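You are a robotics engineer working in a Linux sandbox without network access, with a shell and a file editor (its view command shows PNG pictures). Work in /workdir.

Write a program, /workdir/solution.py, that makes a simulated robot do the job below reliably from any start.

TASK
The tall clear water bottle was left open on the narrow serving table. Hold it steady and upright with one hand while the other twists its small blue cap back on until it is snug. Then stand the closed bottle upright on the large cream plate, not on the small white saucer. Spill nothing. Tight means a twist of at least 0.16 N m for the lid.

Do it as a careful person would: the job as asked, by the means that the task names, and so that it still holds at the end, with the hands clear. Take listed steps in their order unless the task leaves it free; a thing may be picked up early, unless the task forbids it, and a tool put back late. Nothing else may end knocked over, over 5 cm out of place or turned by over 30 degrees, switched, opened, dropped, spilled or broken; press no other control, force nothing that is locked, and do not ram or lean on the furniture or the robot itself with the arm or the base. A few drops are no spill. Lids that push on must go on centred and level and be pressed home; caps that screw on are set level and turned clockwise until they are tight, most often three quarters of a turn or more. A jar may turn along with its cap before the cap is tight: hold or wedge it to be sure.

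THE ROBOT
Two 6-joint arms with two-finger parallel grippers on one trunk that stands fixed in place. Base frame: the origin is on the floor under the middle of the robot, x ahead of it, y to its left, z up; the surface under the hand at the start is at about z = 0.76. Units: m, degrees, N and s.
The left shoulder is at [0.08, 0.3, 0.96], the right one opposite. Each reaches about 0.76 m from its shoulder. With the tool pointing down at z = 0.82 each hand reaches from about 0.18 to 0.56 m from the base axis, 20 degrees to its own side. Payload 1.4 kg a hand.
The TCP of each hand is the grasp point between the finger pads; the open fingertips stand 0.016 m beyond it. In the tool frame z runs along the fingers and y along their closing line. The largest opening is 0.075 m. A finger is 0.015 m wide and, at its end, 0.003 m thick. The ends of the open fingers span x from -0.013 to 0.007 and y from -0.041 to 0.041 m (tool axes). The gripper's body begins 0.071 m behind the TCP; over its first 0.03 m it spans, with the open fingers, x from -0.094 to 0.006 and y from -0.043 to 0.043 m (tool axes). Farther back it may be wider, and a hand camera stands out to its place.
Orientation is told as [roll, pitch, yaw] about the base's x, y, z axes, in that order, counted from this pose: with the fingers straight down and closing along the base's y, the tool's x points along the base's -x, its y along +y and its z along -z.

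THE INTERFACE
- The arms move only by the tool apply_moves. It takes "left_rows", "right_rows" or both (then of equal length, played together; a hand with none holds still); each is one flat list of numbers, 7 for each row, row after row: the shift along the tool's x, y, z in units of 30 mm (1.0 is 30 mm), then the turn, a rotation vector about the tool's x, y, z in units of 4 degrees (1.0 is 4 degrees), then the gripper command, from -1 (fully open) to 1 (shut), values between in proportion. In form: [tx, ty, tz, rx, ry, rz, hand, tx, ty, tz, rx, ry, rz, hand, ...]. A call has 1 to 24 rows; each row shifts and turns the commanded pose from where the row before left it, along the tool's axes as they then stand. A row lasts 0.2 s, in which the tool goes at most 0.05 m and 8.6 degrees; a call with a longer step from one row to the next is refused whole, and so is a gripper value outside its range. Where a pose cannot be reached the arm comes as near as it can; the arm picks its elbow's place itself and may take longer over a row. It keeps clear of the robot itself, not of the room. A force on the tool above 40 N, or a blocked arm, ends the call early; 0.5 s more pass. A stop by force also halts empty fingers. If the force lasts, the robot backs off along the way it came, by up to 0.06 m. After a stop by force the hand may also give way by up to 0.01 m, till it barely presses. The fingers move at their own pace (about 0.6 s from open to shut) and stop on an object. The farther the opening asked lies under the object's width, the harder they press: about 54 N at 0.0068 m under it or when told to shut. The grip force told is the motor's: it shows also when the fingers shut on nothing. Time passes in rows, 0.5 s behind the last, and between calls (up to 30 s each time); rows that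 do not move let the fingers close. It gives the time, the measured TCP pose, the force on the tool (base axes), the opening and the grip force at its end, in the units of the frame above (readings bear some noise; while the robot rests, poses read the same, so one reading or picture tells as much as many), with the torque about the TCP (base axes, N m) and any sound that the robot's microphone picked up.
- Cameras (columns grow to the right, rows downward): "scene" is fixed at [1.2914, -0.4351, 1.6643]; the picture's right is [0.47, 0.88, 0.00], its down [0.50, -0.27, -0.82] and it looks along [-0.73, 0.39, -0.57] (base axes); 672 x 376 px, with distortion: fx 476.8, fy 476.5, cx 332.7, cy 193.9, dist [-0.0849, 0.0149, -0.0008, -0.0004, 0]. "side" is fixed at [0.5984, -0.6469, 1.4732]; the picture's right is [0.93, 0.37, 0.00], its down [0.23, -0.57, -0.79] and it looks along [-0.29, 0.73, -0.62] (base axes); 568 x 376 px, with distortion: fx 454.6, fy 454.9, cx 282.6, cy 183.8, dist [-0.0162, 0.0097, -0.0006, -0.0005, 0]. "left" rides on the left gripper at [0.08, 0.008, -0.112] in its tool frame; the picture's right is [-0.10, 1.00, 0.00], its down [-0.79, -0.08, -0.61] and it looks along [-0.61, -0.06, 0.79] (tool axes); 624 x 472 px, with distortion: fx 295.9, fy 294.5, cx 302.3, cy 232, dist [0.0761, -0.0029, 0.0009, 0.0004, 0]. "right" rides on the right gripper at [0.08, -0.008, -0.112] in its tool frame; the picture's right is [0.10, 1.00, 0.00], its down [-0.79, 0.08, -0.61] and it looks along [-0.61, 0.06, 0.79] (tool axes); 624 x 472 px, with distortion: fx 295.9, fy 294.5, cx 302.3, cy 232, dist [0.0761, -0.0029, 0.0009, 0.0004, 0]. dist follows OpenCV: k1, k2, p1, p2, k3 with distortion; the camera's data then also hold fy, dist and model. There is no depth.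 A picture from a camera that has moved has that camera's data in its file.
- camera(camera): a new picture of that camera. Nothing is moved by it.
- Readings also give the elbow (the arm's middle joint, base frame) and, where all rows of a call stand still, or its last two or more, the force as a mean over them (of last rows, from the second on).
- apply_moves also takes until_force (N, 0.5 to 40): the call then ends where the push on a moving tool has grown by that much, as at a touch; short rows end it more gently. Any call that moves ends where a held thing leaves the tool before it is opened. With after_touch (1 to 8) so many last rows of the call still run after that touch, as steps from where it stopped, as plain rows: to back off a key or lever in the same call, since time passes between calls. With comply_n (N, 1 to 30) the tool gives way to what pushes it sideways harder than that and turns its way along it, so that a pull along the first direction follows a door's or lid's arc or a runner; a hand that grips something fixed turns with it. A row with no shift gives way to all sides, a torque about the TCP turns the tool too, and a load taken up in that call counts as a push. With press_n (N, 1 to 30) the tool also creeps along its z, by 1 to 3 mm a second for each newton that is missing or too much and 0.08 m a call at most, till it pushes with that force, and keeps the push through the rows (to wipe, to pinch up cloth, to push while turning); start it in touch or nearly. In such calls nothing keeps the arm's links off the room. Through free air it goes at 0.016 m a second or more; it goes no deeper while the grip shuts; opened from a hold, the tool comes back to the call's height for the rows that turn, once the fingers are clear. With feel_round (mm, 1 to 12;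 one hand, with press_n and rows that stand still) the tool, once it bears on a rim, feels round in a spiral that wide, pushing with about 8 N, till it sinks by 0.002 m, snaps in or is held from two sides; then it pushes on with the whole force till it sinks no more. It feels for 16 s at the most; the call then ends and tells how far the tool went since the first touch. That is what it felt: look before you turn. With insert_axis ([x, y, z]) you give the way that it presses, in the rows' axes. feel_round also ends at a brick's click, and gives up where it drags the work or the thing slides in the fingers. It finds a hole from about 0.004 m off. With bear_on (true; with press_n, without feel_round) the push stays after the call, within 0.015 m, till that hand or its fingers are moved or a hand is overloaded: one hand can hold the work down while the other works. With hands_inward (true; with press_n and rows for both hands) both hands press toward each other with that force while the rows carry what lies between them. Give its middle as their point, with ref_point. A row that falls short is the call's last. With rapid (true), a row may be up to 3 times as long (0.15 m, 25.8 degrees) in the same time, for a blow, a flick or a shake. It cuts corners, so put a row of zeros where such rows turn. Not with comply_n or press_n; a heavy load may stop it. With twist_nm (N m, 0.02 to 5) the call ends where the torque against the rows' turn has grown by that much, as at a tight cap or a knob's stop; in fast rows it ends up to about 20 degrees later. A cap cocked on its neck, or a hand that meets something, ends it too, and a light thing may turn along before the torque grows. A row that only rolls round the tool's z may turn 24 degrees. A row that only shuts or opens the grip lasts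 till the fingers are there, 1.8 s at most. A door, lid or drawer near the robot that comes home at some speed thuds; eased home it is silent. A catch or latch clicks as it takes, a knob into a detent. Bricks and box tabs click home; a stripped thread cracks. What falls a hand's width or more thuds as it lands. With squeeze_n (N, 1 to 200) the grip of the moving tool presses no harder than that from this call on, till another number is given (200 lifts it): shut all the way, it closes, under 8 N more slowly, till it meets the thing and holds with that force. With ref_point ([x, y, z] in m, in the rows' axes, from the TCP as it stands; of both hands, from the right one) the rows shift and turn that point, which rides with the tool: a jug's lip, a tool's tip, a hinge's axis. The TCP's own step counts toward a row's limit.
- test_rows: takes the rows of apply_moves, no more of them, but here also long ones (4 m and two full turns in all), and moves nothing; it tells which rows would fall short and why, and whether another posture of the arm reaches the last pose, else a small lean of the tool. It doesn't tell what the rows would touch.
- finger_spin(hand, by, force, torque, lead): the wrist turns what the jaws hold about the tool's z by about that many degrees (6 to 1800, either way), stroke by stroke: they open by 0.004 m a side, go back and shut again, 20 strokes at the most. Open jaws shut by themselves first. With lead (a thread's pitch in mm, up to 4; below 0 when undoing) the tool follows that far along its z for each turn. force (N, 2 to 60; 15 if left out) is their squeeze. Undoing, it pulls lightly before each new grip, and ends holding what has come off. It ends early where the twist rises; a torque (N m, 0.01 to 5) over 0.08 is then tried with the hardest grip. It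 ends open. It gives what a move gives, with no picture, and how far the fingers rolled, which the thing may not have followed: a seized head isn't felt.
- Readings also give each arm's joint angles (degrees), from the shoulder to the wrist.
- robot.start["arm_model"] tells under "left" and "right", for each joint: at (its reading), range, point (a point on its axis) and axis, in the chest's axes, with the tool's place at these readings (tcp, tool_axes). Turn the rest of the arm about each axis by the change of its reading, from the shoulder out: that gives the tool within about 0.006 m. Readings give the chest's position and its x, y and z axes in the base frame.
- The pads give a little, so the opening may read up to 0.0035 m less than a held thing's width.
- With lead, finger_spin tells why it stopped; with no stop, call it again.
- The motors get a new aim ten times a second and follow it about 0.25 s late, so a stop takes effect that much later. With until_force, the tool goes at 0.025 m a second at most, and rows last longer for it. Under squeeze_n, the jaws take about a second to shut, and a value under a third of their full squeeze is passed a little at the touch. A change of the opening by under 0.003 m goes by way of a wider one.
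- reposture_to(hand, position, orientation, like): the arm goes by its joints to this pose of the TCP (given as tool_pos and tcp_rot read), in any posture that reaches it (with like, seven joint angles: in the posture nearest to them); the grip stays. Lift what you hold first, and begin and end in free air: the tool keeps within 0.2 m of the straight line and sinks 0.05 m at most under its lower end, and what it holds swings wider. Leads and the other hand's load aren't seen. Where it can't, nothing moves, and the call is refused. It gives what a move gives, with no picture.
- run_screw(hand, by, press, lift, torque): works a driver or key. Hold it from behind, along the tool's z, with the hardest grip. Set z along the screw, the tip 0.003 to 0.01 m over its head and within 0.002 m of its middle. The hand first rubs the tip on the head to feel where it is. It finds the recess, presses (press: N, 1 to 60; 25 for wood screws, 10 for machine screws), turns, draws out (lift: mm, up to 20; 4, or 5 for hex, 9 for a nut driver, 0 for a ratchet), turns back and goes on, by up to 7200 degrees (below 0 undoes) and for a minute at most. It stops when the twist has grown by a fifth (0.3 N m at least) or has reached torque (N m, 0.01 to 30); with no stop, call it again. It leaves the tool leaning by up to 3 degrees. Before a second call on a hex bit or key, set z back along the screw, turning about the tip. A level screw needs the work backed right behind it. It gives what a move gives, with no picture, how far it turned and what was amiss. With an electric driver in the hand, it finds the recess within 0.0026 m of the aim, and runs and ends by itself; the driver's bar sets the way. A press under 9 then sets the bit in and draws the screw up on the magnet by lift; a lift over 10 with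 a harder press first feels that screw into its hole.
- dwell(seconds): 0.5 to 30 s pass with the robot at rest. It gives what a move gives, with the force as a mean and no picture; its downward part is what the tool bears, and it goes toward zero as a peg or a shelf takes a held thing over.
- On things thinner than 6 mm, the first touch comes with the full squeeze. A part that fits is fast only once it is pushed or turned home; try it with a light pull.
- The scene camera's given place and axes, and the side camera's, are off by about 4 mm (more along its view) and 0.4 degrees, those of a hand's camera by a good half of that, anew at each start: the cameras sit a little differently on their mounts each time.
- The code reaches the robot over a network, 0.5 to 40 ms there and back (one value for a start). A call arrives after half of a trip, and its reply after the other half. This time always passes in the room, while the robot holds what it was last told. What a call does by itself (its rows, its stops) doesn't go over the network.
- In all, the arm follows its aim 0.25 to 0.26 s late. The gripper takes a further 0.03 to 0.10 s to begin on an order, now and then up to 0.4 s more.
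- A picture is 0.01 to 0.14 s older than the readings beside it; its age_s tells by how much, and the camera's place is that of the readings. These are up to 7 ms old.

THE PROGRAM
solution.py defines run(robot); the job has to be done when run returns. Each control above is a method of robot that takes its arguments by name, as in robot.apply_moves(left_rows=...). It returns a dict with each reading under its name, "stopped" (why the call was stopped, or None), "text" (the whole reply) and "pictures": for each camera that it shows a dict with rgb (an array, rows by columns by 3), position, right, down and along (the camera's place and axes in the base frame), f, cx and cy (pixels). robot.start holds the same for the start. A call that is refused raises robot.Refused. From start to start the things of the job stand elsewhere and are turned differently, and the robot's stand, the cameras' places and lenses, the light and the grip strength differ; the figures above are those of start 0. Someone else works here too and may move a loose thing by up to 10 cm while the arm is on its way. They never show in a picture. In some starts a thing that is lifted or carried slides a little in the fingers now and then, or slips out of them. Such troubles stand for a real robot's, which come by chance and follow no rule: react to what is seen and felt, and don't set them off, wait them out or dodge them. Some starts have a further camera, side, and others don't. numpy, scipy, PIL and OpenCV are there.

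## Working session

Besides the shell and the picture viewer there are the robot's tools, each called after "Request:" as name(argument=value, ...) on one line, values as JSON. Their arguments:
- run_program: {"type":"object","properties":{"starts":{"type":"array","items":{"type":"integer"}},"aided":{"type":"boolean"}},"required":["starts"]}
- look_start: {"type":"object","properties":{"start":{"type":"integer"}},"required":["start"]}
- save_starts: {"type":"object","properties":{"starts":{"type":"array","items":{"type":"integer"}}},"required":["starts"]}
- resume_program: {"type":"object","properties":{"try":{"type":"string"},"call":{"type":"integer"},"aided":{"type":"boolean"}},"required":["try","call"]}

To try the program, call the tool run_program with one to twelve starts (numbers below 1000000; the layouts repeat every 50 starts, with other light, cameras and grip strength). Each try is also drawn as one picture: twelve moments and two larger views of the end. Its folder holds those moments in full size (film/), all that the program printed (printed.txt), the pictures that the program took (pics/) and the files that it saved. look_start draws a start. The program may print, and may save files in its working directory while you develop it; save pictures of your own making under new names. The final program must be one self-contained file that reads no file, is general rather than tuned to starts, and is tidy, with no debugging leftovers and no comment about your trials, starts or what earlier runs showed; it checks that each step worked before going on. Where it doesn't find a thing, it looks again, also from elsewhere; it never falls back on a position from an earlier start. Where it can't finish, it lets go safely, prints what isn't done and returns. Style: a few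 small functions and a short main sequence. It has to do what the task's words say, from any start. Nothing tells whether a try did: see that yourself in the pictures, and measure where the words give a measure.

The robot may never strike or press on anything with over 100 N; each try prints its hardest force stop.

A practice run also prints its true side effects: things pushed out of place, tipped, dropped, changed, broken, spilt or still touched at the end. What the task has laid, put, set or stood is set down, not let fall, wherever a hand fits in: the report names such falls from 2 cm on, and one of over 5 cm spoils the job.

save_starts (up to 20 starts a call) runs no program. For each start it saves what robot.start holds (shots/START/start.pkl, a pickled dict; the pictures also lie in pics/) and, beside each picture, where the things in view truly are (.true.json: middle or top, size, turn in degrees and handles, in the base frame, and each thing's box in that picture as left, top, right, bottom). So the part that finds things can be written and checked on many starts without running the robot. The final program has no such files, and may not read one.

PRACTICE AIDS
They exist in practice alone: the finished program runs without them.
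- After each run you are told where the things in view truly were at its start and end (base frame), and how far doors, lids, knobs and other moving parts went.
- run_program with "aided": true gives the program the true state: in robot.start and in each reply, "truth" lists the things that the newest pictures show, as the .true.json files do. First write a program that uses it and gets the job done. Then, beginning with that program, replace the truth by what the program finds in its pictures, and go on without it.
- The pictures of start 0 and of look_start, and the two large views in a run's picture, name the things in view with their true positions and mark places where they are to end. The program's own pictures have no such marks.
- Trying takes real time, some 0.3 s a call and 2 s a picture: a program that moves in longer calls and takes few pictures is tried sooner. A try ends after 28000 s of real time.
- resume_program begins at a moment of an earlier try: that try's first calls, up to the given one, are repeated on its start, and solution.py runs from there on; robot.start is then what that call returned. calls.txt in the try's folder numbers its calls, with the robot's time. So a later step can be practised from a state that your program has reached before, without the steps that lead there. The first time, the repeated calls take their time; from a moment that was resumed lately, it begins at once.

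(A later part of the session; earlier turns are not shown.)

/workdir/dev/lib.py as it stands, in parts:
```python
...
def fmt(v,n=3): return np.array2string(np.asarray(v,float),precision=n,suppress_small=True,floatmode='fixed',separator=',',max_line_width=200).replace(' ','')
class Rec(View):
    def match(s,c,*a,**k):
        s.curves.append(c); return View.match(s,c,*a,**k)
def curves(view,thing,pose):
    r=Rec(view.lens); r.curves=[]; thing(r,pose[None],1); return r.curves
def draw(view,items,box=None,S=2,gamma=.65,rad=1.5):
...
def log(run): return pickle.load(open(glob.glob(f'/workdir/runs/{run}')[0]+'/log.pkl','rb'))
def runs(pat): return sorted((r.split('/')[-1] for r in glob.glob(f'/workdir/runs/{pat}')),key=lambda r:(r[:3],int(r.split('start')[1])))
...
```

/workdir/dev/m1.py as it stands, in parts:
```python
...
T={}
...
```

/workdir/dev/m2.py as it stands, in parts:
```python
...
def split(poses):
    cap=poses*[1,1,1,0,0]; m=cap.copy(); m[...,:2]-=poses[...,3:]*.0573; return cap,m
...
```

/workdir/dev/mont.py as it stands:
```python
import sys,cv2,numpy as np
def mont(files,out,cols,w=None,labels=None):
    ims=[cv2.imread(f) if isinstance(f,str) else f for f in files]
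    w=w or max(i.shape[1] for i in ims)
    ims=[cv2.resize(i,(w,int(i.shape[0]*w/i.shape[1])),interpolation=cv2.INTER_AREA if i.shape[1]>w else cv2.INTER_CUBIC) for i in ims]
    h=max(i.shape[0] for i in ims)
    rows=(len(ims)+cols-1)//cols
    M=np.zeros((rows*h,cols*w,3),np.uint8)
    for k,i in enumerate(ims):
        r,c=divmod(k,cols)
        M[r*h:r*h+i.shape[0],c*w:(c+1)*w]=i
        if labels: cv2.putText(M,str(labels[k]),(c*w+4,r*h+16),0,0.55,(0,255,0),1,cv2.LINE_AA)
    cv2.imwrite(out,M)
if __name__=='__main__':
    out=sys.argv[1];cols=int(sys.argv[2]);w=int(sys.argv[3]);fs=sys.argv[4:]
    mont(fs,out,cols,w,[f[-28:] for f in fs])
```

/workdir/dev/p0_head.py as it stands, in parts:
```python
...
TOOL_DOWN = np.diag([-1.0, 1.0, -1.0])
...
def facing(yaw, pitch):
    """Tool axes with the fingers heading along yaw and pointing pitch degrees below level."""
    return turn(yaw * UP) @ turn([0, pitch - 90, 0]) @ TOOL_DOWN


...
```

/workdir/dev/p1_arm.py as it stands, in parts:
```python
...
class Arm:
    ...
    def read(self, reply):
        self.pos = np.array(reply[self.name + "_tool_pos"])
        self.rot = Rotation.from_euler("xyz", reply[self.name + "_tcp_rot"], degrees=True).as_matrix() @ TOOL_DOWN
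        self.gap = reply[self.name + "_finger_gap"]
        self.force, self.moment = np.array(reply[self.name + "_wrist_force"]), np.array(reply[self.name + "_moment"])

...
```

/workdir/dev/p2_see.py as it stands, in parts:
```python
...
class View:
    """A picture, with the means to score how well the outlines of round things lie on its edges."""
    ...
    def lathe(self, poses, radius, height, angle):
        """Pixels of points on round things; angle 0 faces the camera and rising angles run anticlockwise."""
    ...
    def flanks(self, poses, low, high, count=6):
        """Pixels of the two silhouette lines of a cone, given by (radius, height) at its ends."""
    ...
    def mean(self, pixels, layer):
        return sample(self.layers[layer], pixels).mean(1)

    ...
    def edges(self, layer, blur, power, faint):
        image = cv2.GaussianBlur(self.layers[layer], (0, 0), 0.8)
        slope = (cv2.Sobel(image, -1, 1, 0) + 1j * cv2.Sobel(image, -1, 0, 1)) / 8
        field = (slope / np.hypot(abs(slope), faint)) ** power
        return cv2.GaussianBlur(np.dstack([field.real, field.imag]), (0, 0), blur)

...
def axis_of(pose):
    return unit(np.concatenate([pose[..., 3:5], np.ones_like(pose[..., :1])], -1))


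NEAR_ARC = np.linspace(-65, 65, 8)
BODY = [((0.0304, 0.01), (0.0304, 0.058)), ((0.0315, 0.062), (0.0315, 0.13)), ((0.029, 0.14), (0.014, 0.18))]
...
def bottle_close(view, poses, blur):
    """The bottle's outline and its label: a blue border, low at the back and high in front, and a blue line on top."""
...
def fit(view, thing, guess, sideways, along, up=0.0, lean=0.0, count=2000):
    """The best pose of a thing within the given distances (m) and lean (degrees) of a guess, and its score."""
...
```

View /workdir/dev/o2.png

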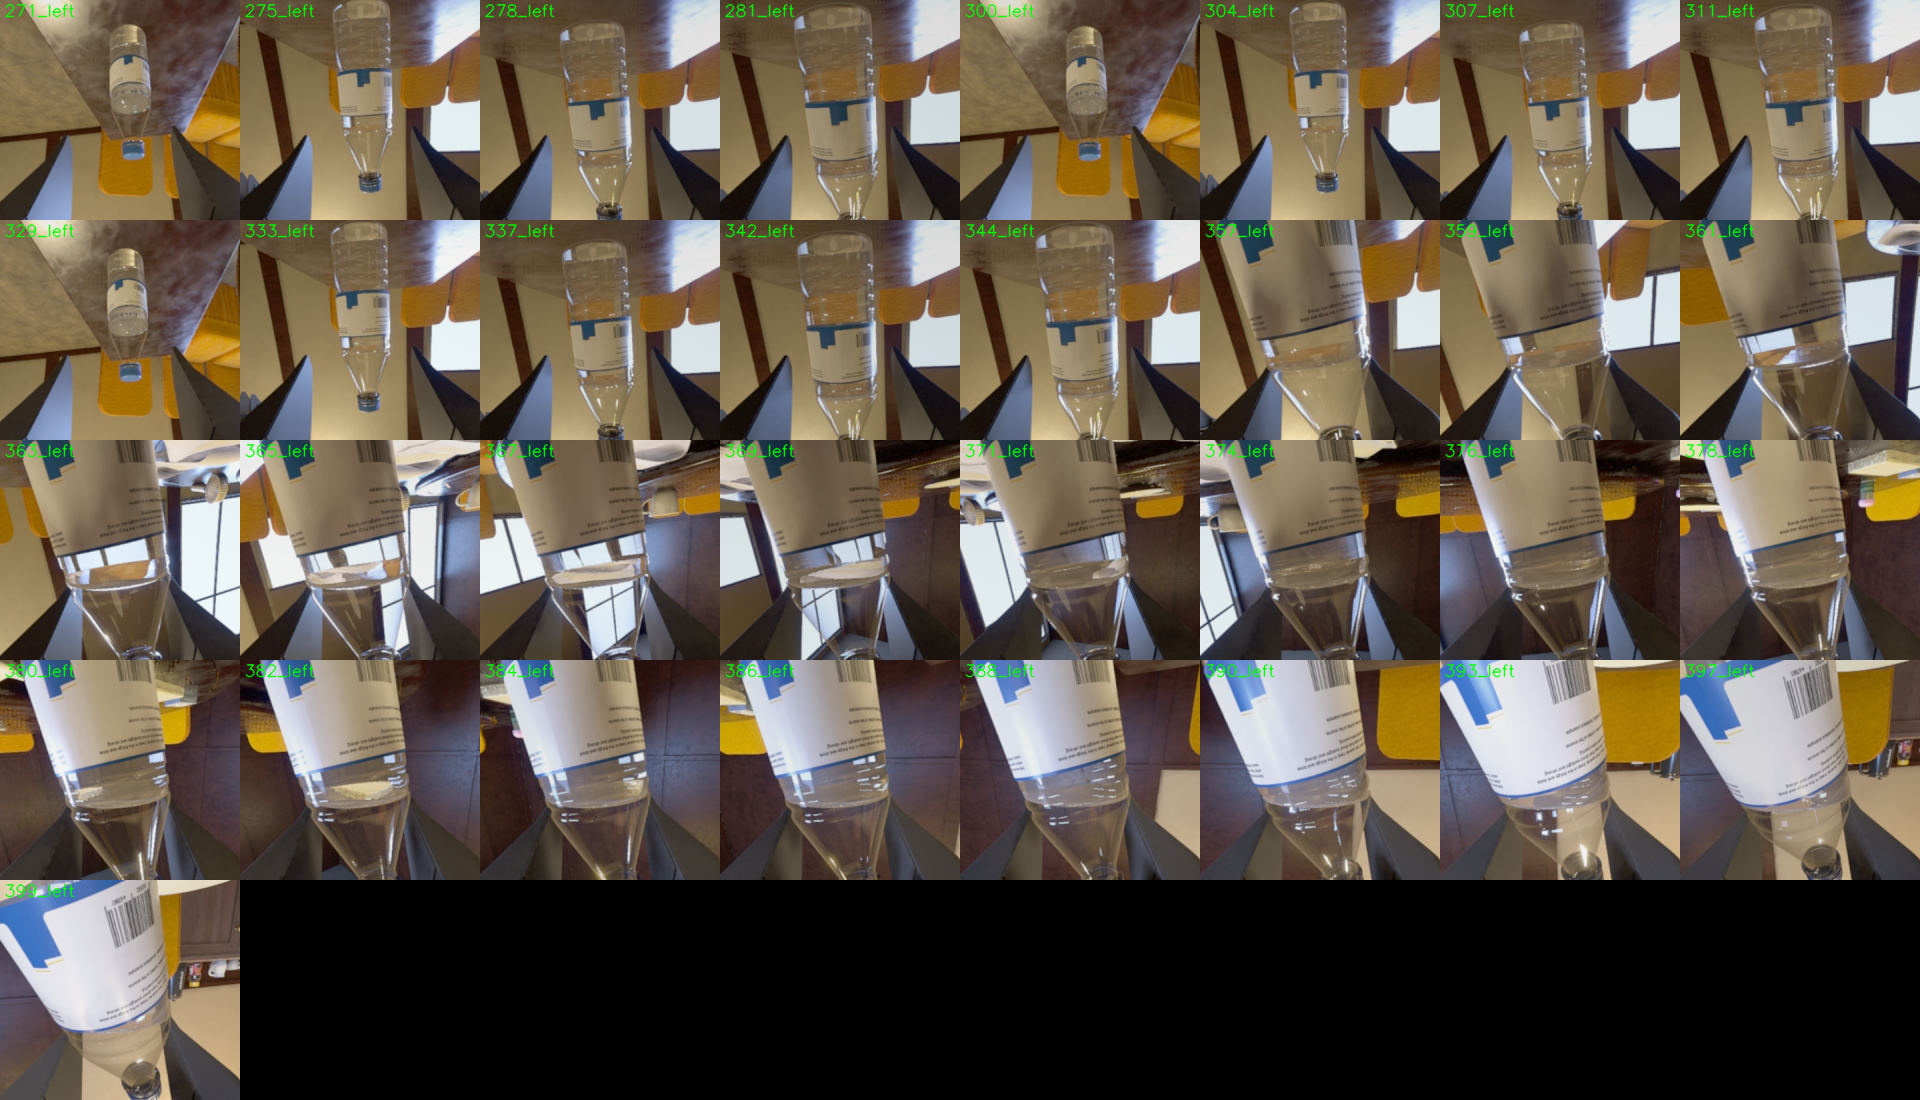

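View /workdir/dev/o.png

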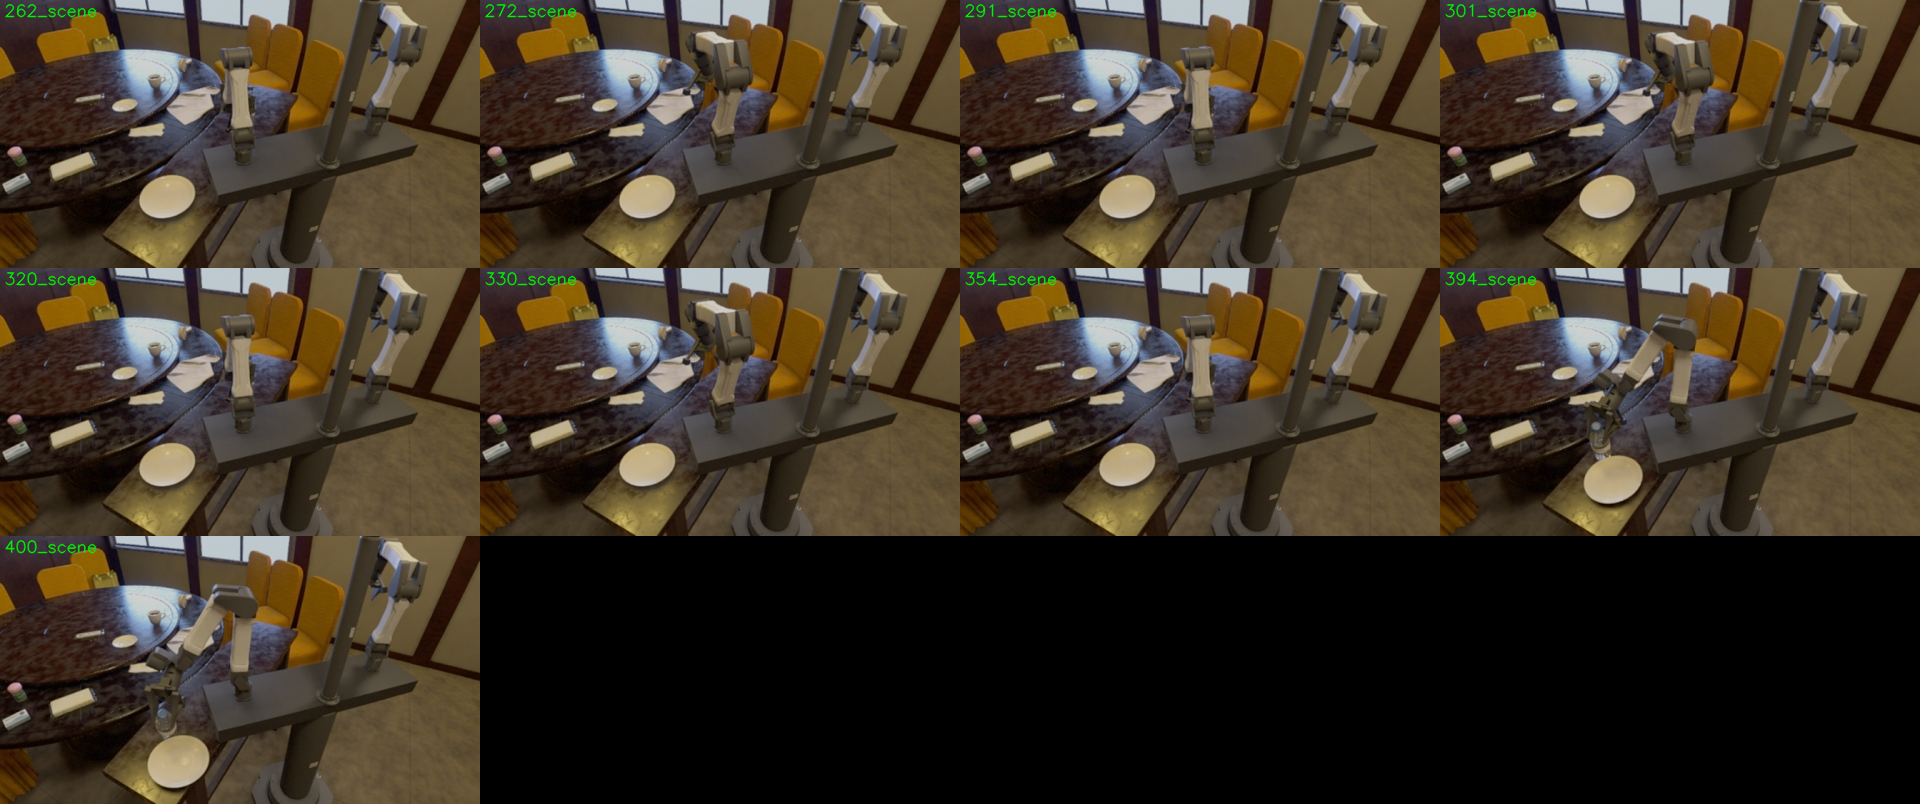

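```bash
cd /workdir/dev; cat > t72.py <<'E'
from lib import *
import re
D=[]
for r in runs('06*')+runs('05*'):
    try: N=open(f'/workdir/runs/{r}/notes.txt').read()
    except: continue
    W=re.findall(r'\[(\d+) p(\d+)\] watch (\S+) (\S+) (\S+) true (\S+)',N)
    if not W or not os.path.exists(f'/workdir/runs/{r}/log.pkl'): continue
    L=log(r); n=0
    for k,(c,p,sc,seen,slid,true) in enumerate(W):
        who,cam,rep=L[int(p)]
        if who!='watch_grip' or 'water bottle' not in rep['T']: continue
        true=float(true)
        if abs(true)<9 and k%3: continue
        q=rep['reply']; R=Rotation.from_euler('xyz',q[cam+'_tcp_rot'],degrees=True).as_matrix()@TOOL_DOWN
        D.append(dict(run=r,p=int(p),pic=rep['pictures'][cam],pos=np.array(q[cam+'_tool_pos']),rot=R,true=true,seen=float(seen),slid=float(slid),score=float(sc),gap=q[cam+'_finger_gap'],tilt=rep['T']['water bottle'].get('tilt'),cam=cam))
print(len(D),np.histogram([d['true'] for d in D],[-20,-9,9,20,30,40,50,100]))
pickle.dump(D,open('watch.pkl','wb'))
E
timeout 500 python t72.py; free -g; ls -la watch.pkl; cat ../runs/066_start3213/pics/357_left.json
```

```text
846 (array([  1, 624,  90,  14,  70,  47,   0]), array([-20,  -9,   9,  20,  30,  40,  50, 100]))
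               total        used        free      shared  buff/cache   available
Mem:               3           0           1           0           2           3
Swap:              0           0           0
-rw-r--r-- 1 agent agent 748142234 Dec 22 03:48 watch.pkl
{"position": [0.3284, 0.2694, 0.8682], "right": [0.7982, 0.5737, 0.1837], "down": [-0.3551, 0.2015, 0.9129], "along": [0.4867, -0.7938, 0.3646], "f": 295.9, "cx": 302.3, "cy": 232.0, "fy": 294.5, "dist": [0.0761, -0.0029, 0.0009, 0.0004, 0], "model": "radial", "age_s": 0.109}
```

```bash
cd /workdir/dev; cat > t73.py <<'E'
from lib import *
D=pickle.load(open('watch.pkl','rb'))
# thin out: at most 3 per run of each class
from collections import Counter
c=Counter();E=[]
for d in D:
    k=(d['run'],int(d['true']//12) if abs(d['true'])>9 else 'z'); c[k]+=1
    if c[k] in (1,3) or (c[k]==5 and k[1]!='z'): E.append(d)
print(len(E),np.histogram([d['true'] for d in E],[-20,-9,9,20,30,40,50,100])[0])
pickle.dump(E,open('watch.pkl','wb'))
E
python t73.py; cat > t74.py <<'E'
from lib import *
D=pickle.load(open('watch.pkl','rb'))
D.sort(key=lambda d:d['score'])
sel=[d for d in D if d['true']>20][:24]+[d for d in D if d['true']<=20][:48:2]
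mont([(255*(d['pic']['rgb'][:330,120:480,::-1]/255)**.65).astype(np.uint8) for d in sel],'o.png',8,240,[f"{d['run'][:3]}_{d['run'][9:]} t{d['true']:.0f} s{d['seen']:.0f} {d['score']}" for d in sel])
E
python t74.py
```

```text
317 [  1 232  40   3  25  16   0]
```

View /workdir/dev/o.png

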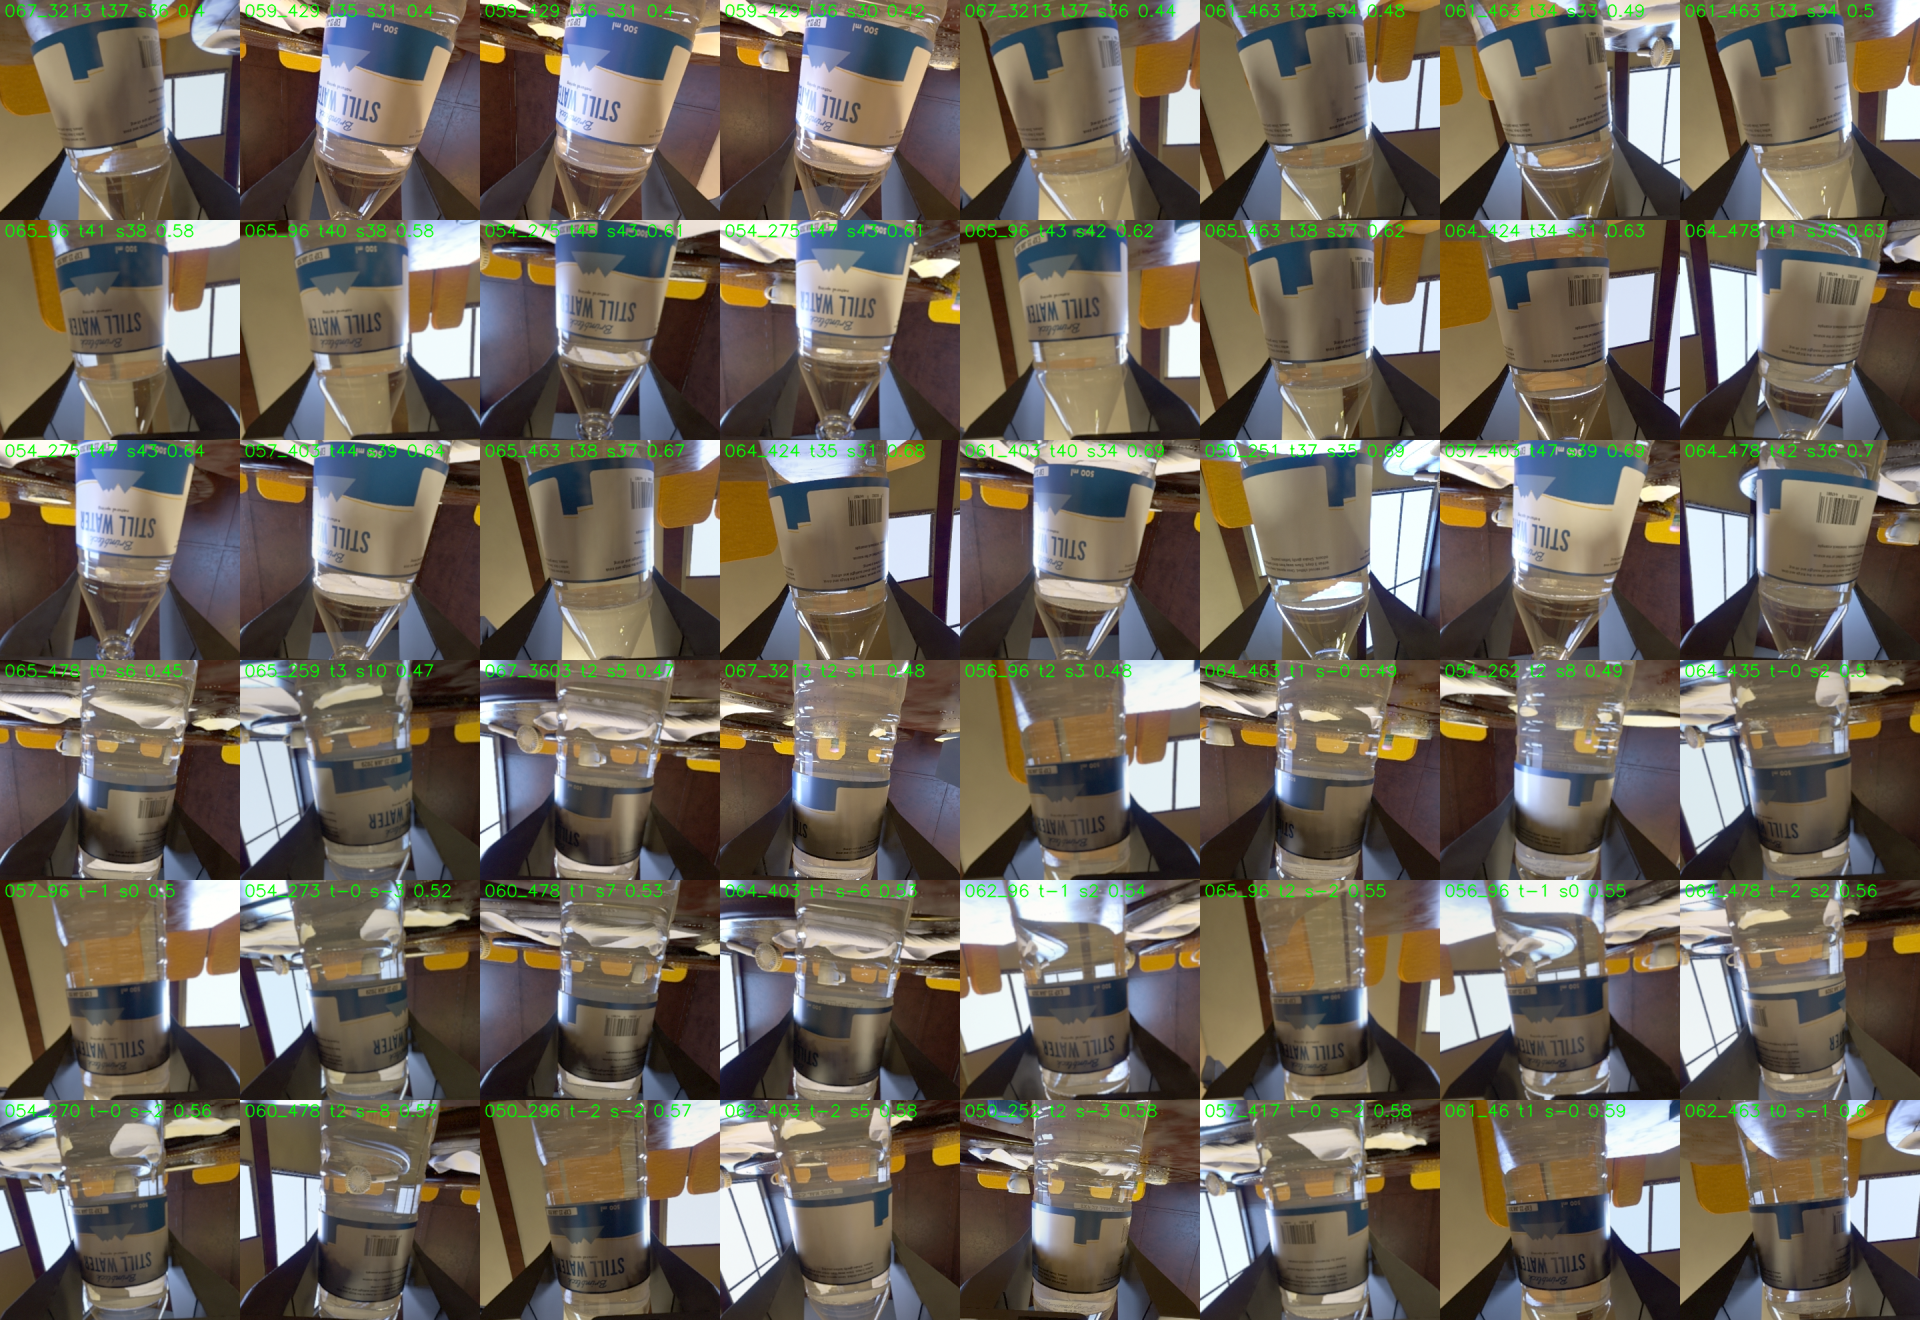

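```bash
cd /workdir/dev; cat > t75.py <<'E'
from lib import *
import json
def from_png(run,name):
    cam=name.split('_')[1]; j=json.load(open(f'/workdir/runs/{run}/pics/{name}.json')); j['rgb']=cv2.imread(f'/workdir/runs/{run}/pics/{name}.png')[:,:,::-1].copy()
    s=1 if cam=='left' else -1
    M=Rotation.from_matrix(np.array([[-.1*s,1,0],[-.79,-.08*s,-.61],[-.61,-.06*s,.79]])).as_matrix()
    R=Rotation.from_matrix(np.array([j['right'],j['down'],j['along']]).T@M).as_matrix()
    return j,np.array(j['position'])-R@[.08,.008*s,-.112],R
if __name__=='__main__':
    D=pickle.load(open('watch.pkl','rb'))
    D=[d for d in D if not d['run'].startswith('066')]
    for n in (357,361,365,369,374,378,382,386,390):
        pic,pos,R=from_png('066_start3213',f'{n}_left')
        D.append(dict(run='066_start3213',p=n,pic=pic,pos=pos,rot=R,true=43.,seen=0,slid=0,score=0,gap=.06,tilt=0,cam='left'))
    pickle.dump(D,open('watch.pkl','wb'))
E
python t75.py; cat > t76.py <<'E'
from lib import *
D=pickle.load(open('watch.pkl','rb'))[int(sys.argv[1])::2]
GH=.089
def est(d,v,thing,lean,side,count,slid=0):
    axis=d['rot']@facing(0,17)[2]; gh=GH if d['run'][:3]>='061' else .095
    guess=np.r_[d['pos']-(gh+slid+.019)*axis,axis[:2]/axis[2]]
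    pose,score=fit(v,thing,guess,side,.014,.027,lean,count=count)
    return 1e3*((d['pos']-pose[:3])@axis_of(pose)-gh),score,np.degrees(np.arccos(axis_of(pose)@axis))
def about_grip(view,poses,blur):
    q=poses.copy(); q[:,:3]-=.11*(axis_of(poses)-axis_of(G)); return bottle_close(view,q,blur)
out=[]
for d in D:
    v=View(d['pic']); axis=d['rot']@facing(0,17)[2]; G=np.r_[0,0,0,axis[:2]/axis[2]]
    row=[d['true'],*est(d,v,bottle_close,5,.006,1200),*est(d,v,bottle_close,12,.025,2000),*est(d,v,about_grip,12,.006,1500)]
    out.append((d['run'],d['p'],row)); View.edges.cache_clear()
pickle.dump(out,open(f't76_{sys.argv[1]}.pkl','wb'))
E
cat > t77.py <<'E'
from lib import *
O=pickle.load(open('t76_0.pkl','rb'))+pickle.load(open('t76_1.pkl','rb'));o=np.array([x[2] for x in O])
for k in range(1,o.shape[1],3):
  for name,m in(('still',o[:,0]<9),('mid',(o[:,0]>=9)&(o[:,0]<25)),('slid',o[:,0]>=25)):
    print(k,name,m.sum(),'err',fmt(np.percentile((o[:,k]-o[:,0])[m],[0,2,10,50,90,98,100]),0),'score',fmt(np.percentile(o[m,k+1],[0,2,10,50]),2),'lean',fmt(np.percentile(o[m,k+2],[50,90,100]),0))
for r,p,row in O:
    if r.startswith('066') or abs(row[-3]-row[0])>9: print(r,p,fmt(row,2))
E
(timeout 570 python t76.py 0 & timeout 570 python t76.py 1; wait); python t77.py
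```

```text
1 still 233 err [-12.,-8.,-6.,-2.,6.,9.,13.] score [0.45,0.47,0.53,0.65] lean [2.,4.,7.]
1 mid 42 err [-8.,-6.,-4.,-2.,7.,9.,10.] score [0.61,0.61,0.63,0.69] lean [2.,3.,6.]
1 slid 51 err [-42.,-40.,-37.,-5.,1.,4.,6.] score [0.31,0.31,0.40,0.63] lean [4.,6.,8.]
4 still 233 err [-12.,-8.,-6.,-2.,6.,10.,13.] score [0.45,0.47,0.52,0.65] lean [2.,4.,16.]
4 mid 42 err [-10.,-8.,-5.,-2.,7.,9.,10.] score [0.57,0.60,0.65,0.70] lean [2.,3.,4.]
4 slid 51 err [-44.,-39.,-11.,-3.,4.,8.,11.] score [0.37,0.39,0.44,0.68] lean [4.,8.,13.]
7 still 233 err [-9.,-8.,-6.,-2.,6.,9.,14.] score [0.45,0.47,0.53,0.66] lean [2.,4.,10.]
7 mid 42 err [-8.,-7.,-5.,-2.,7.,9.,9.] score [0.61,0.62,0.64,0.70] lean [2.,4.,5.]
7 slid 51 err [-42.,-40.,-16.,-4.,3.,7.,10.] score [0.35,0.38,0.44,0.69] lean [5.,9.,18.]
061_start99 120 [19.50,28.73,0.69,2.05,28.73,0.69,2.11,28.66,0.69,2.07]
061_start403 57 [-6.30,6.92,0.70,3.71,6.90,0.70,3.73,7.28,0.70,4.27]
065_start437 40 [-7.10,3.52,0.67,3.11,3.52,0.67,3.05,3.38,0.67,3.07]
057_start403 17 [47.40,36.86,0.62,3.98,36.98,0.72,4.84,36.63,0.72,5.07]
057_start417 37 [3.10,-5.58,0.69,4.13,-5.36,0.66,3.03,-6.00,0.65,3.71]
066_start3213 361 [43.00,24.90,0.32,4.29,5.19,0.37,7.50,52.93,0.44,7.37]
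066_start3213 369 [43.00,4.97,0.42,5.82,4.91,0.44,7.86,1.17,0.39,11.27]
066_start3213 378 [43.00,6.05,0.41,6.49,54.20,0.41,6.73,49.60,0.49,8.99]
066_start3213 386 [43.00,27.53,0.31,5.12,49.98,0.40,8.60,26.54,0.35,7.02]
061_start99 118 [16.90,26.29,0.65,3.12,25.03,0.65,0.12,26.12,0.64,3.14]
062_start403 51 [-2.20,9.56,0.58,5.30,9.04,0.57,3.94,9.12,0.59,5.17]
062_start437 49 [1.00,11.82,0.80,2.21,11.84,0.80,2.26,11.74,0.80,2.25]
057_start403 15 [46.70,36.84,0.61,3.79,37.09,0.69,4.68,36.83,0.70,5.15]
057_start403 18 [48.10,37.26,0.62,3.85,37.38,0.72,4.68,37.10,0.73,5.07]
066_start3213 357 [43.00,2.53,0.40,7.62,50.84,0.46,7.93,2.67,0.42,9.95]
066_start3213 365 [43.00,5.31,0.42,6.84,4.36,0.44,8.83,4.92,0.44,7.64]
066_start3213 374 [43.00,27.86,0.35,5.52,5.87,0.41,11.43,8.34,0.39,17.60]
066_start3213 382 [43.00,5.81,0.38,6.83,50.74,0.54,9.03,49.57,0.54,8.86]
066_start3213 390 [43.00,0.86,0.31,6.53,-1.45,0.39,12.89,7.26,0.38,13.92]
```

```bash
cd /workdir/dev; cat > t78.py <<'E'
from lib import *
D=[d for d in pickle.load(open('watch.pkl','rb')) if d['run'][:3] in('066','067') and d['true']>20]
ims=[]
for d in D[:12]:
    v=View(d['pic']); axis=d['rot']@facing(0,17)[2]
    guess=np.r_[d['pos']-(.089+.045)*axis,axis[:2]/axis[2]]
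    pose,score=fit(v,bottle_close,guess,.04,.04,.015,16,count=12000)
    a=axis_of(pose);h=(d['pos']-pose[:3])@a
    F=d['rot']@facing(0,17).T
    print(d['p'],round(score,2),'slide',round(h*1e3-89),'axis in hand',fmt(np.degrees(F.T@a)[:2],1),'offset at grip',fmt(F.T@(pose[:3]+h*a-d['pos'])*1e3,1),'world lean',fmt(np.degrees(pose[3:]),1))
    ims.append(draw(v,[(curves(v,bottle_close,pose),(0,255,0))],box=(100,0,500,360)))
mont(ims,'o.png',4,480)
E
timeout 300 python t78.py
```

```text
Traceback (most recent call last):
  File "/workdir/dev/t78.py", line 7, in <module>
    pose,score=fit(v,bottle_close,guess,.04,.04,.015,16,count=12000)
               ~~~^^^^^^^^^^^^^^^^^^^^^^^^^^^^^^^^^^^^^^^^^^^^^^^^^^
  File "p2_see", line 157, in fit
  File "p2_see", line 98, in bottle_close
  File "p2_see", line 61, in match
  File "p2_see", line 67, in sample
cv2.error: OpenCV(4.12.0) /io/opencv/modules/imgproc/src/imgwarp.cpp:1713: error: (-215:Assertion failed) dst.cols < SHRT_MAX && dst.rows < SHRT_MAX && src.cols < SHRT_MAX && src.rows < SHRT_MAX in function 'remap'
```

View /workdir/dev/o.png

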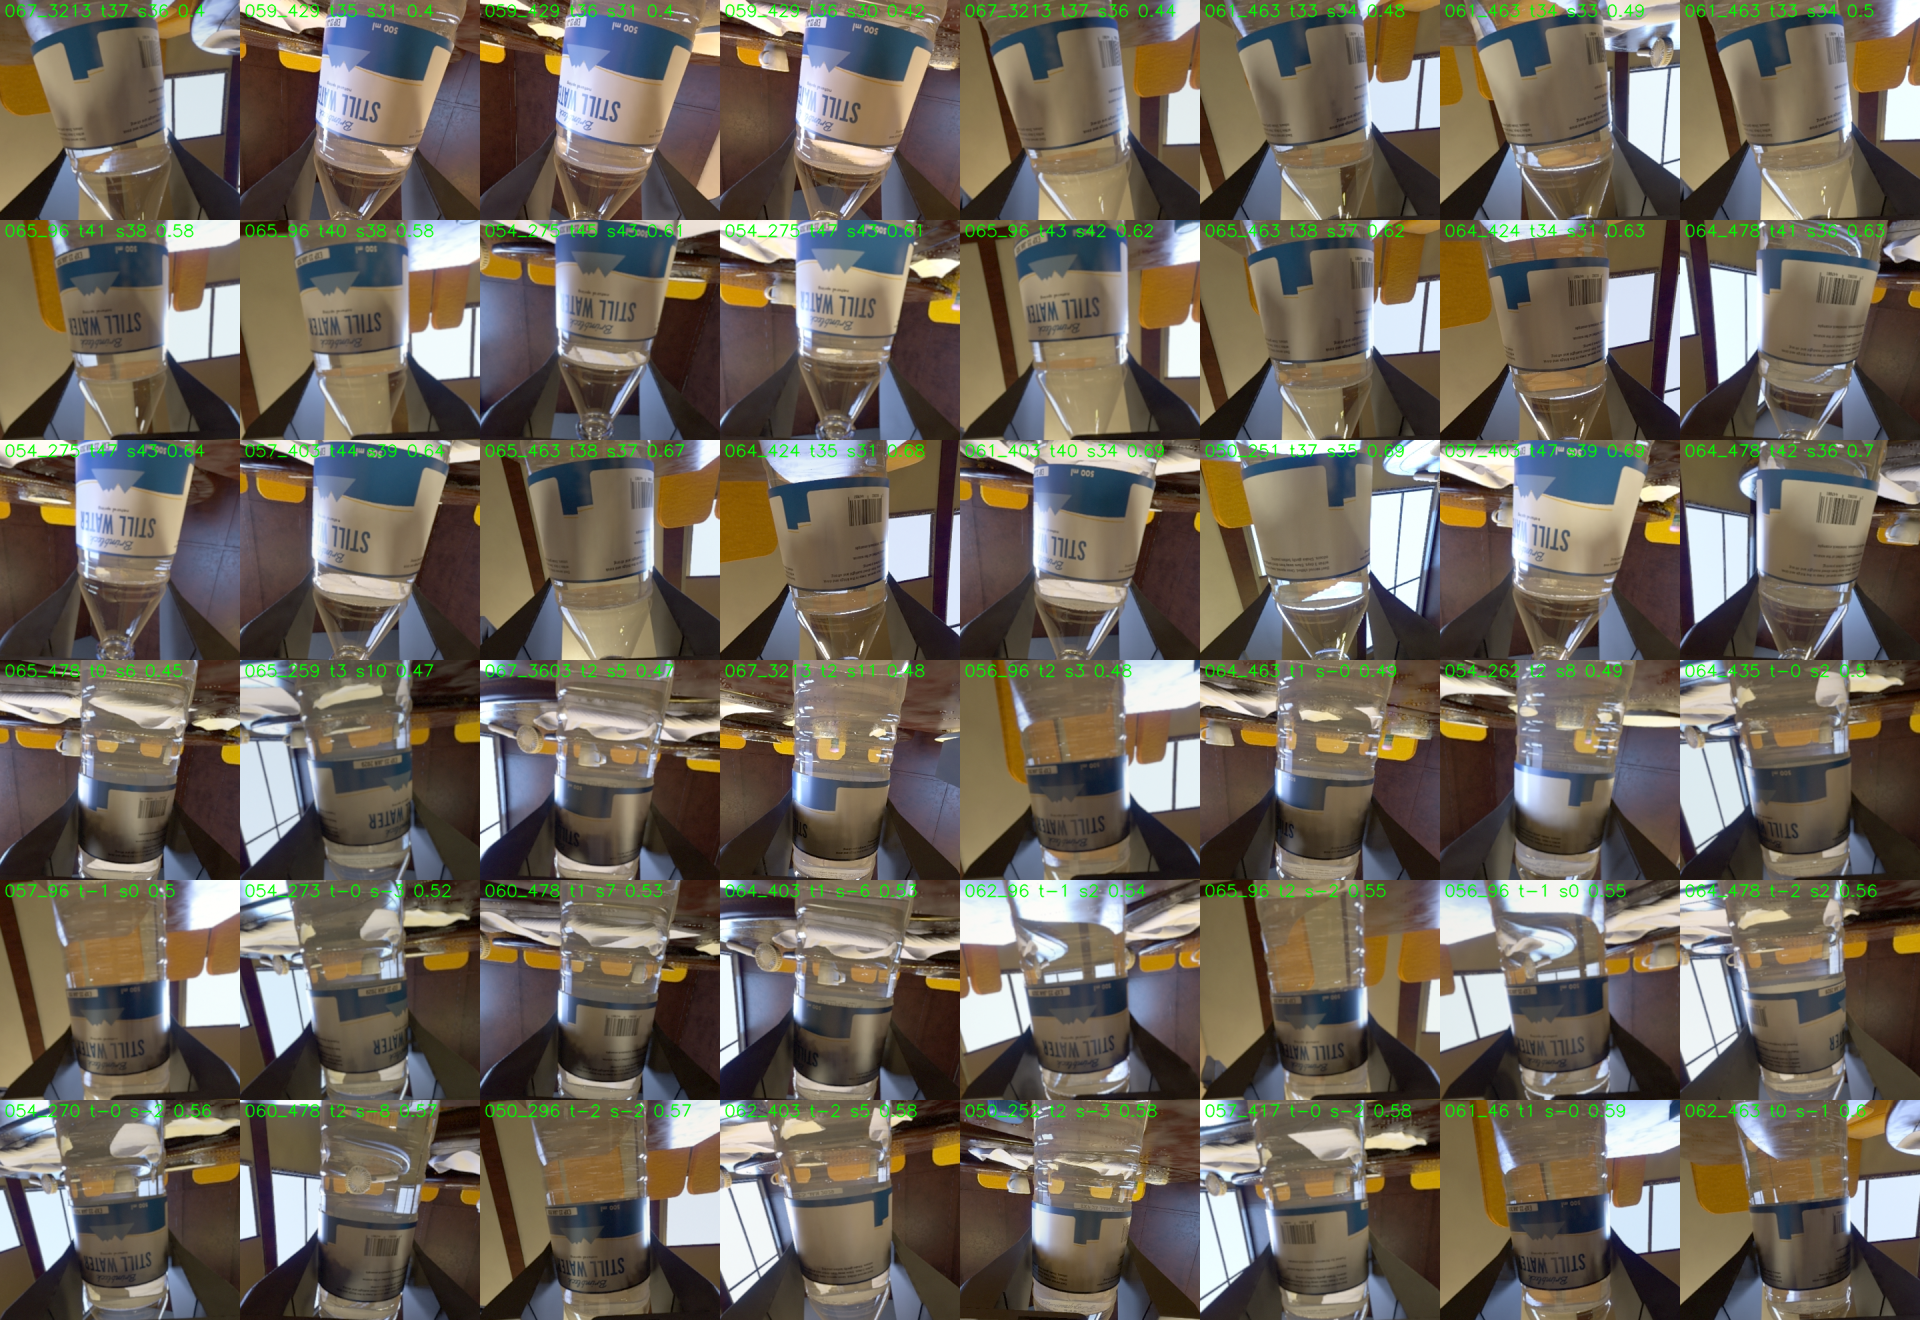

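```bash
cd /workdir/dev; sed -i 's/count=12000/count=8000/' t78.py; timeout 300 python t78.py
```

```text
54 0.67 slide 35 axis in hand [1.2,6.8] offset at grip [-9.9,-0.1,0.2] world lean [5.3,0.1]
56 0.64 slide 34 axis in hand [-0.7,6.3] offset at grip [-12.2,-1.3,0.0] world lean [3.2,2.8]
58 0.72 slide 36 axis in hand [-1.4,1.9] offset at grip [-12.8,-1.5,-0.3] world lean [-0.1,-0.3]
357 0.49 slide 51 axis in hand [-0.3,7.4] offset at grip [-12.3,1.0,-0.2] world lean [0.9,2.7]
361 0.48 slide 52 axis in hand [-1.5,7.7] offset at grip [-9.8,0.1,-0.3] world lean [-0.6,5.3]
365 0.48 slide 51 axis in hand [-2.9,8.3] offset at grip [-11.8,1.2,-0.8] world lean [-3.9,6.3]
369 0.44 slide 51 axis in hand [-4.3,7.2] offset at grip [-13.0,0.7,-1.1] world lean [-8.0,3.5]
374 0.48 slide 51 axis in hand [-4.6,7.4] offset at grip [-13.1,0.8,-1.2] world lean [-9.1,0.9]
378 0.49 slide 51 axis in hand [-4.9,7.4] offset at grip [-13.0,0.9,-1.2] world lean [-10.0,-2.2]
382 0.54 slide 51 axis in hand [-4.6,7.5] offset at grip [-13.3,0.9,-1.2] world lean [-9.7,-5.4]
386 0.51 slide 51 axis in hand [-3.4,7.6] offset at grip [-13.0,1.0,-0.9] world lean [-9.0,-7.5]
390 0.51 slide 53 axis in hand [5.6,9.0] offset at grip [-11.8,1.4,0.9] world lean [-14.7,-4.5]
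```

```bash
cd /workdir/dev; cat > t76.py <<'E'
from lib import *
D=pickle.load(open('watch.pkl','rb'))[int(sys.argv[1])::2]
def est(d,v,thing,count=1500):
    axis=d['rot']@facing(0,17)[2]; gh=.089 if d['run'][:3]>='061' else .095
    guess=np.r_[d['pos']-.005*d['rot'][:,2]+(.108-gh-.026)*axis,axis[:2]/axis[2]]
    pose,score=fit(v,thing,guess,.006,.014,.03,8,count=count)
    return 1e3*((d['pos']-pose[:3])@axis_of(pose)+.108-gh),score,np.degrees(np.arccos(axis_of(pose)@axis))
def parts(view,poses,blur):
    poses=poses-.108*axis_of(poses)@np.eye(3,5)
    def border(height, blur):
        arc = view.lathe(poses, 0.0315, height, NEAR_ARC)
        return view.match(arc, "light", blur) - view.match(arc, "blue", blur)
    foot = view.match(view.lathe(poses, 0.0315, 0.061, NEAR_ARC), "blue", blur)
    inner = np.minimum(0.8 * border(0.064, blur).clip(0) + 1.2 * border(0.0775, max(blur, 2)).clip(0), 1.6)
    fl=[np.mean([view.match(line,"light",blur,signed=False) for line in view.flanks(poses,*cone)],0) for cone in BODY]
    return fl,foot,inner,-border(.108,blur),poses
def A(view,poses,blur):
    fl,foot,inner,top,_=parts(view,poses,blur)
    return .25*fl[1]+.12*top+np.maximum(.18*fl[0]+.135*foot+.09*inner,.35*fl[2]+.1*top)+.1*fl[2]
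def B(view,poses,blur):
    fl,foot,inner,top,_=parts(view,poses,blur)
    return .1*fl[0]+.2*fl[1]+.3*fl[2]+.18*top+.135*foot+.09*inner
def C(view,poses,blur):
    fl,foot,inner,top,p=parts(view,poses,blur)
    line=view.match(view.lathe(p,.0315,.1095,NEAR_ARC),"blue",blur)
    return .1*fl[0]+.2*fl[1]+.25*fl[2]+.14*top-.1*line+.135*foot+.07*inner
V=[A,B,C]
out=[]
for d in D:
    v=View(d['pic'])
    if d['run'][:3]=='066': d['true']=51.
    row=[d['true']]+[x for f in V for x in est(d,v,f)]
    out.append((d['run'],d['p'],row)); View.edges.cache_clear()
pickle.dump(out,open(f't76_{sys.argv[1]}.pkl','wb'))
E
(timeout 570 python t76.py 0 & timeout 570 python t76.py 1; wait); python t77.py
```

```text
1 still 233 err [-10.,-8.,-5.,5.,44.,48.,56.] score [0.51,0.57,0.62,0.71] lean [3.,7.,12.]
1 mid 42 err [-8.,-8.,-5.,-2.,8.,10.,11.] score [0.64,0.66,0.73,0.81] lean [3.,4.,7.]
1 slid 51 err [-10.,-10.,-8.,-3.,1.,4.,5.] score [0.77,0.80,0.85,0.98] lean [5.,8.,10.]
4 still 233 err [-9.,-8.,-6.,-1.,9.,44.,50.] score [0.53,0.53,0.60,0.78] lean [2.,4.,9.]
4 mid 42 err [-8.,-6.,-4.,-2.,7.,10.,10.] score [0.74,0.76,0.80,0.87] lean [2.,3.,7.]
4 slid 51 err [-11.,-10.,-6.,-3.,2.,4.,5.] score [0.68,0.72,0.75,0.93] lean [5.,8.,10.]
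7 still 233 err [-11.,-8.,-6.,-2.,6.,12.,49.] score [0.45,0.47,0.59,0.74] lean [2.,4.,9.]
7 mid 42 err [-8.,-6.,-4.,-2.,7.,9.,10.] score [0.64,0.66,0.73,0.81] lean [2.,3.,4.]
7 slid 51 err [-11.,-10.,-6.,-3.,2.,3.,5.] score [0.61,0.63,0.72,0.86] lean [4.,8.,11.]
061_start99 26 [2.80,11.98,0.83,4.36,11.62,0.87,3.35,12.42,0.78,4.31]
061_start99 120 [19.50,27.99,0.84,2.71,28.67,0.91,2.10,28.67,0.81,2.08]
061_start403 57 [-6.30,7.93,0.77,4.48,7.55,0.87,4.32,6.90,0.79,3.77]
062_start99 13 [2.90,12.11,0.79,3.46,12.41,0.86,3.57,12.43,0.78,3.55]
064_start435 40 [-0.50,48.34,0.75,2.47,47.76,0.56,3.71,48.29,0.50,2.51]
065_start437 40 [-7.10,48.85,0.72,0.60,3.51,0.81,3.10,3.11,0.71,1.77]
065_start478 31 [0.10,15.47,0.61,3.77,4.98,0.53,3.05,9.16,0.45,2.06]
057_start96 13 [1.60,42.30,0.69,3.75,42.28,0.58,3.90,-9.50,0.56,5.09]
057_start403 17 [47.40,37.66,1.04,5.05,36.96,0.99,4.72,36.98,0.91,4.75]
066_start3213 361 [51.00,50.67,0.88,7.97,51.60,0.74,7.90,53.04,0.61,6.45]
066_start3213 369 [51.00,51.25,0.86,7.60,51.59,0.68,7.99,51.56,0.63,8.04]
066_start3213 378 [51.00,51.54,0.96,8.36,50.99,0.75,8.97,50.99,0.72,9.00]
066_start3213 386 [51.00,51.48,1.03,8.02,51.10,0.80,8.36,51.11,0.76,8.44]
061_start99 122 [19.60,30.84,0.86,0.07,29.50,0.93,1.69,29.39,0.85,1.86]
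062_start403 51 [-2.20,20.83,0.62,6.55,9.57,0.70,5.30,12.50,0.66,8.52]
062_start437 49 [1.00,13.75,0.82,5.17,11.82,0.97,2.31,11.85,0.92,2.28]
065_start96 52 [2.10,49.32,0.61,8.03,43.03,0.53,5.32,43.77,0.47,3.90]
067_start3603 14 [2.30,37.52,0.76,2.49,37.41,0.62,2.65,36.63,0.50,3.34]
050_start296 13 [1.20,42.47,0.67,6.27,41.99,0.56,7.02,-8.42,0.54,5.36]
057_start403 15 [46.70,37.69,0.99,5.09,37.16,0.96,4.87,37.24,0.90,4.97]
057_start403 18 [48.10,38.13,1.06,5.04,37.44,1.01,4.73,37.46,0.93,4.82]
066_start3213 357 [51.00,51.76,0.90,7.85,51.28,0.75,7.52,51.38,0.72,7.49]
066_start3213 365 [51.00,51.83,0.95,8.38,51.61,0.75,8.35,51.53,0.72,8.46]
066_start3213 374 [51.00,52.12,0.94,7.12,51.46,0.74,8.40,50.91,0.71,8.83]
066_start3213 382 [51.00,51.43,1.07,8.30,50.89,0.84,8.86,50.97,0.80,8.87]
066_start3213 390 [51.00,52.17,0.92,10.07,51.38,0.72,9.53,51.92,0.66,10.61]
```

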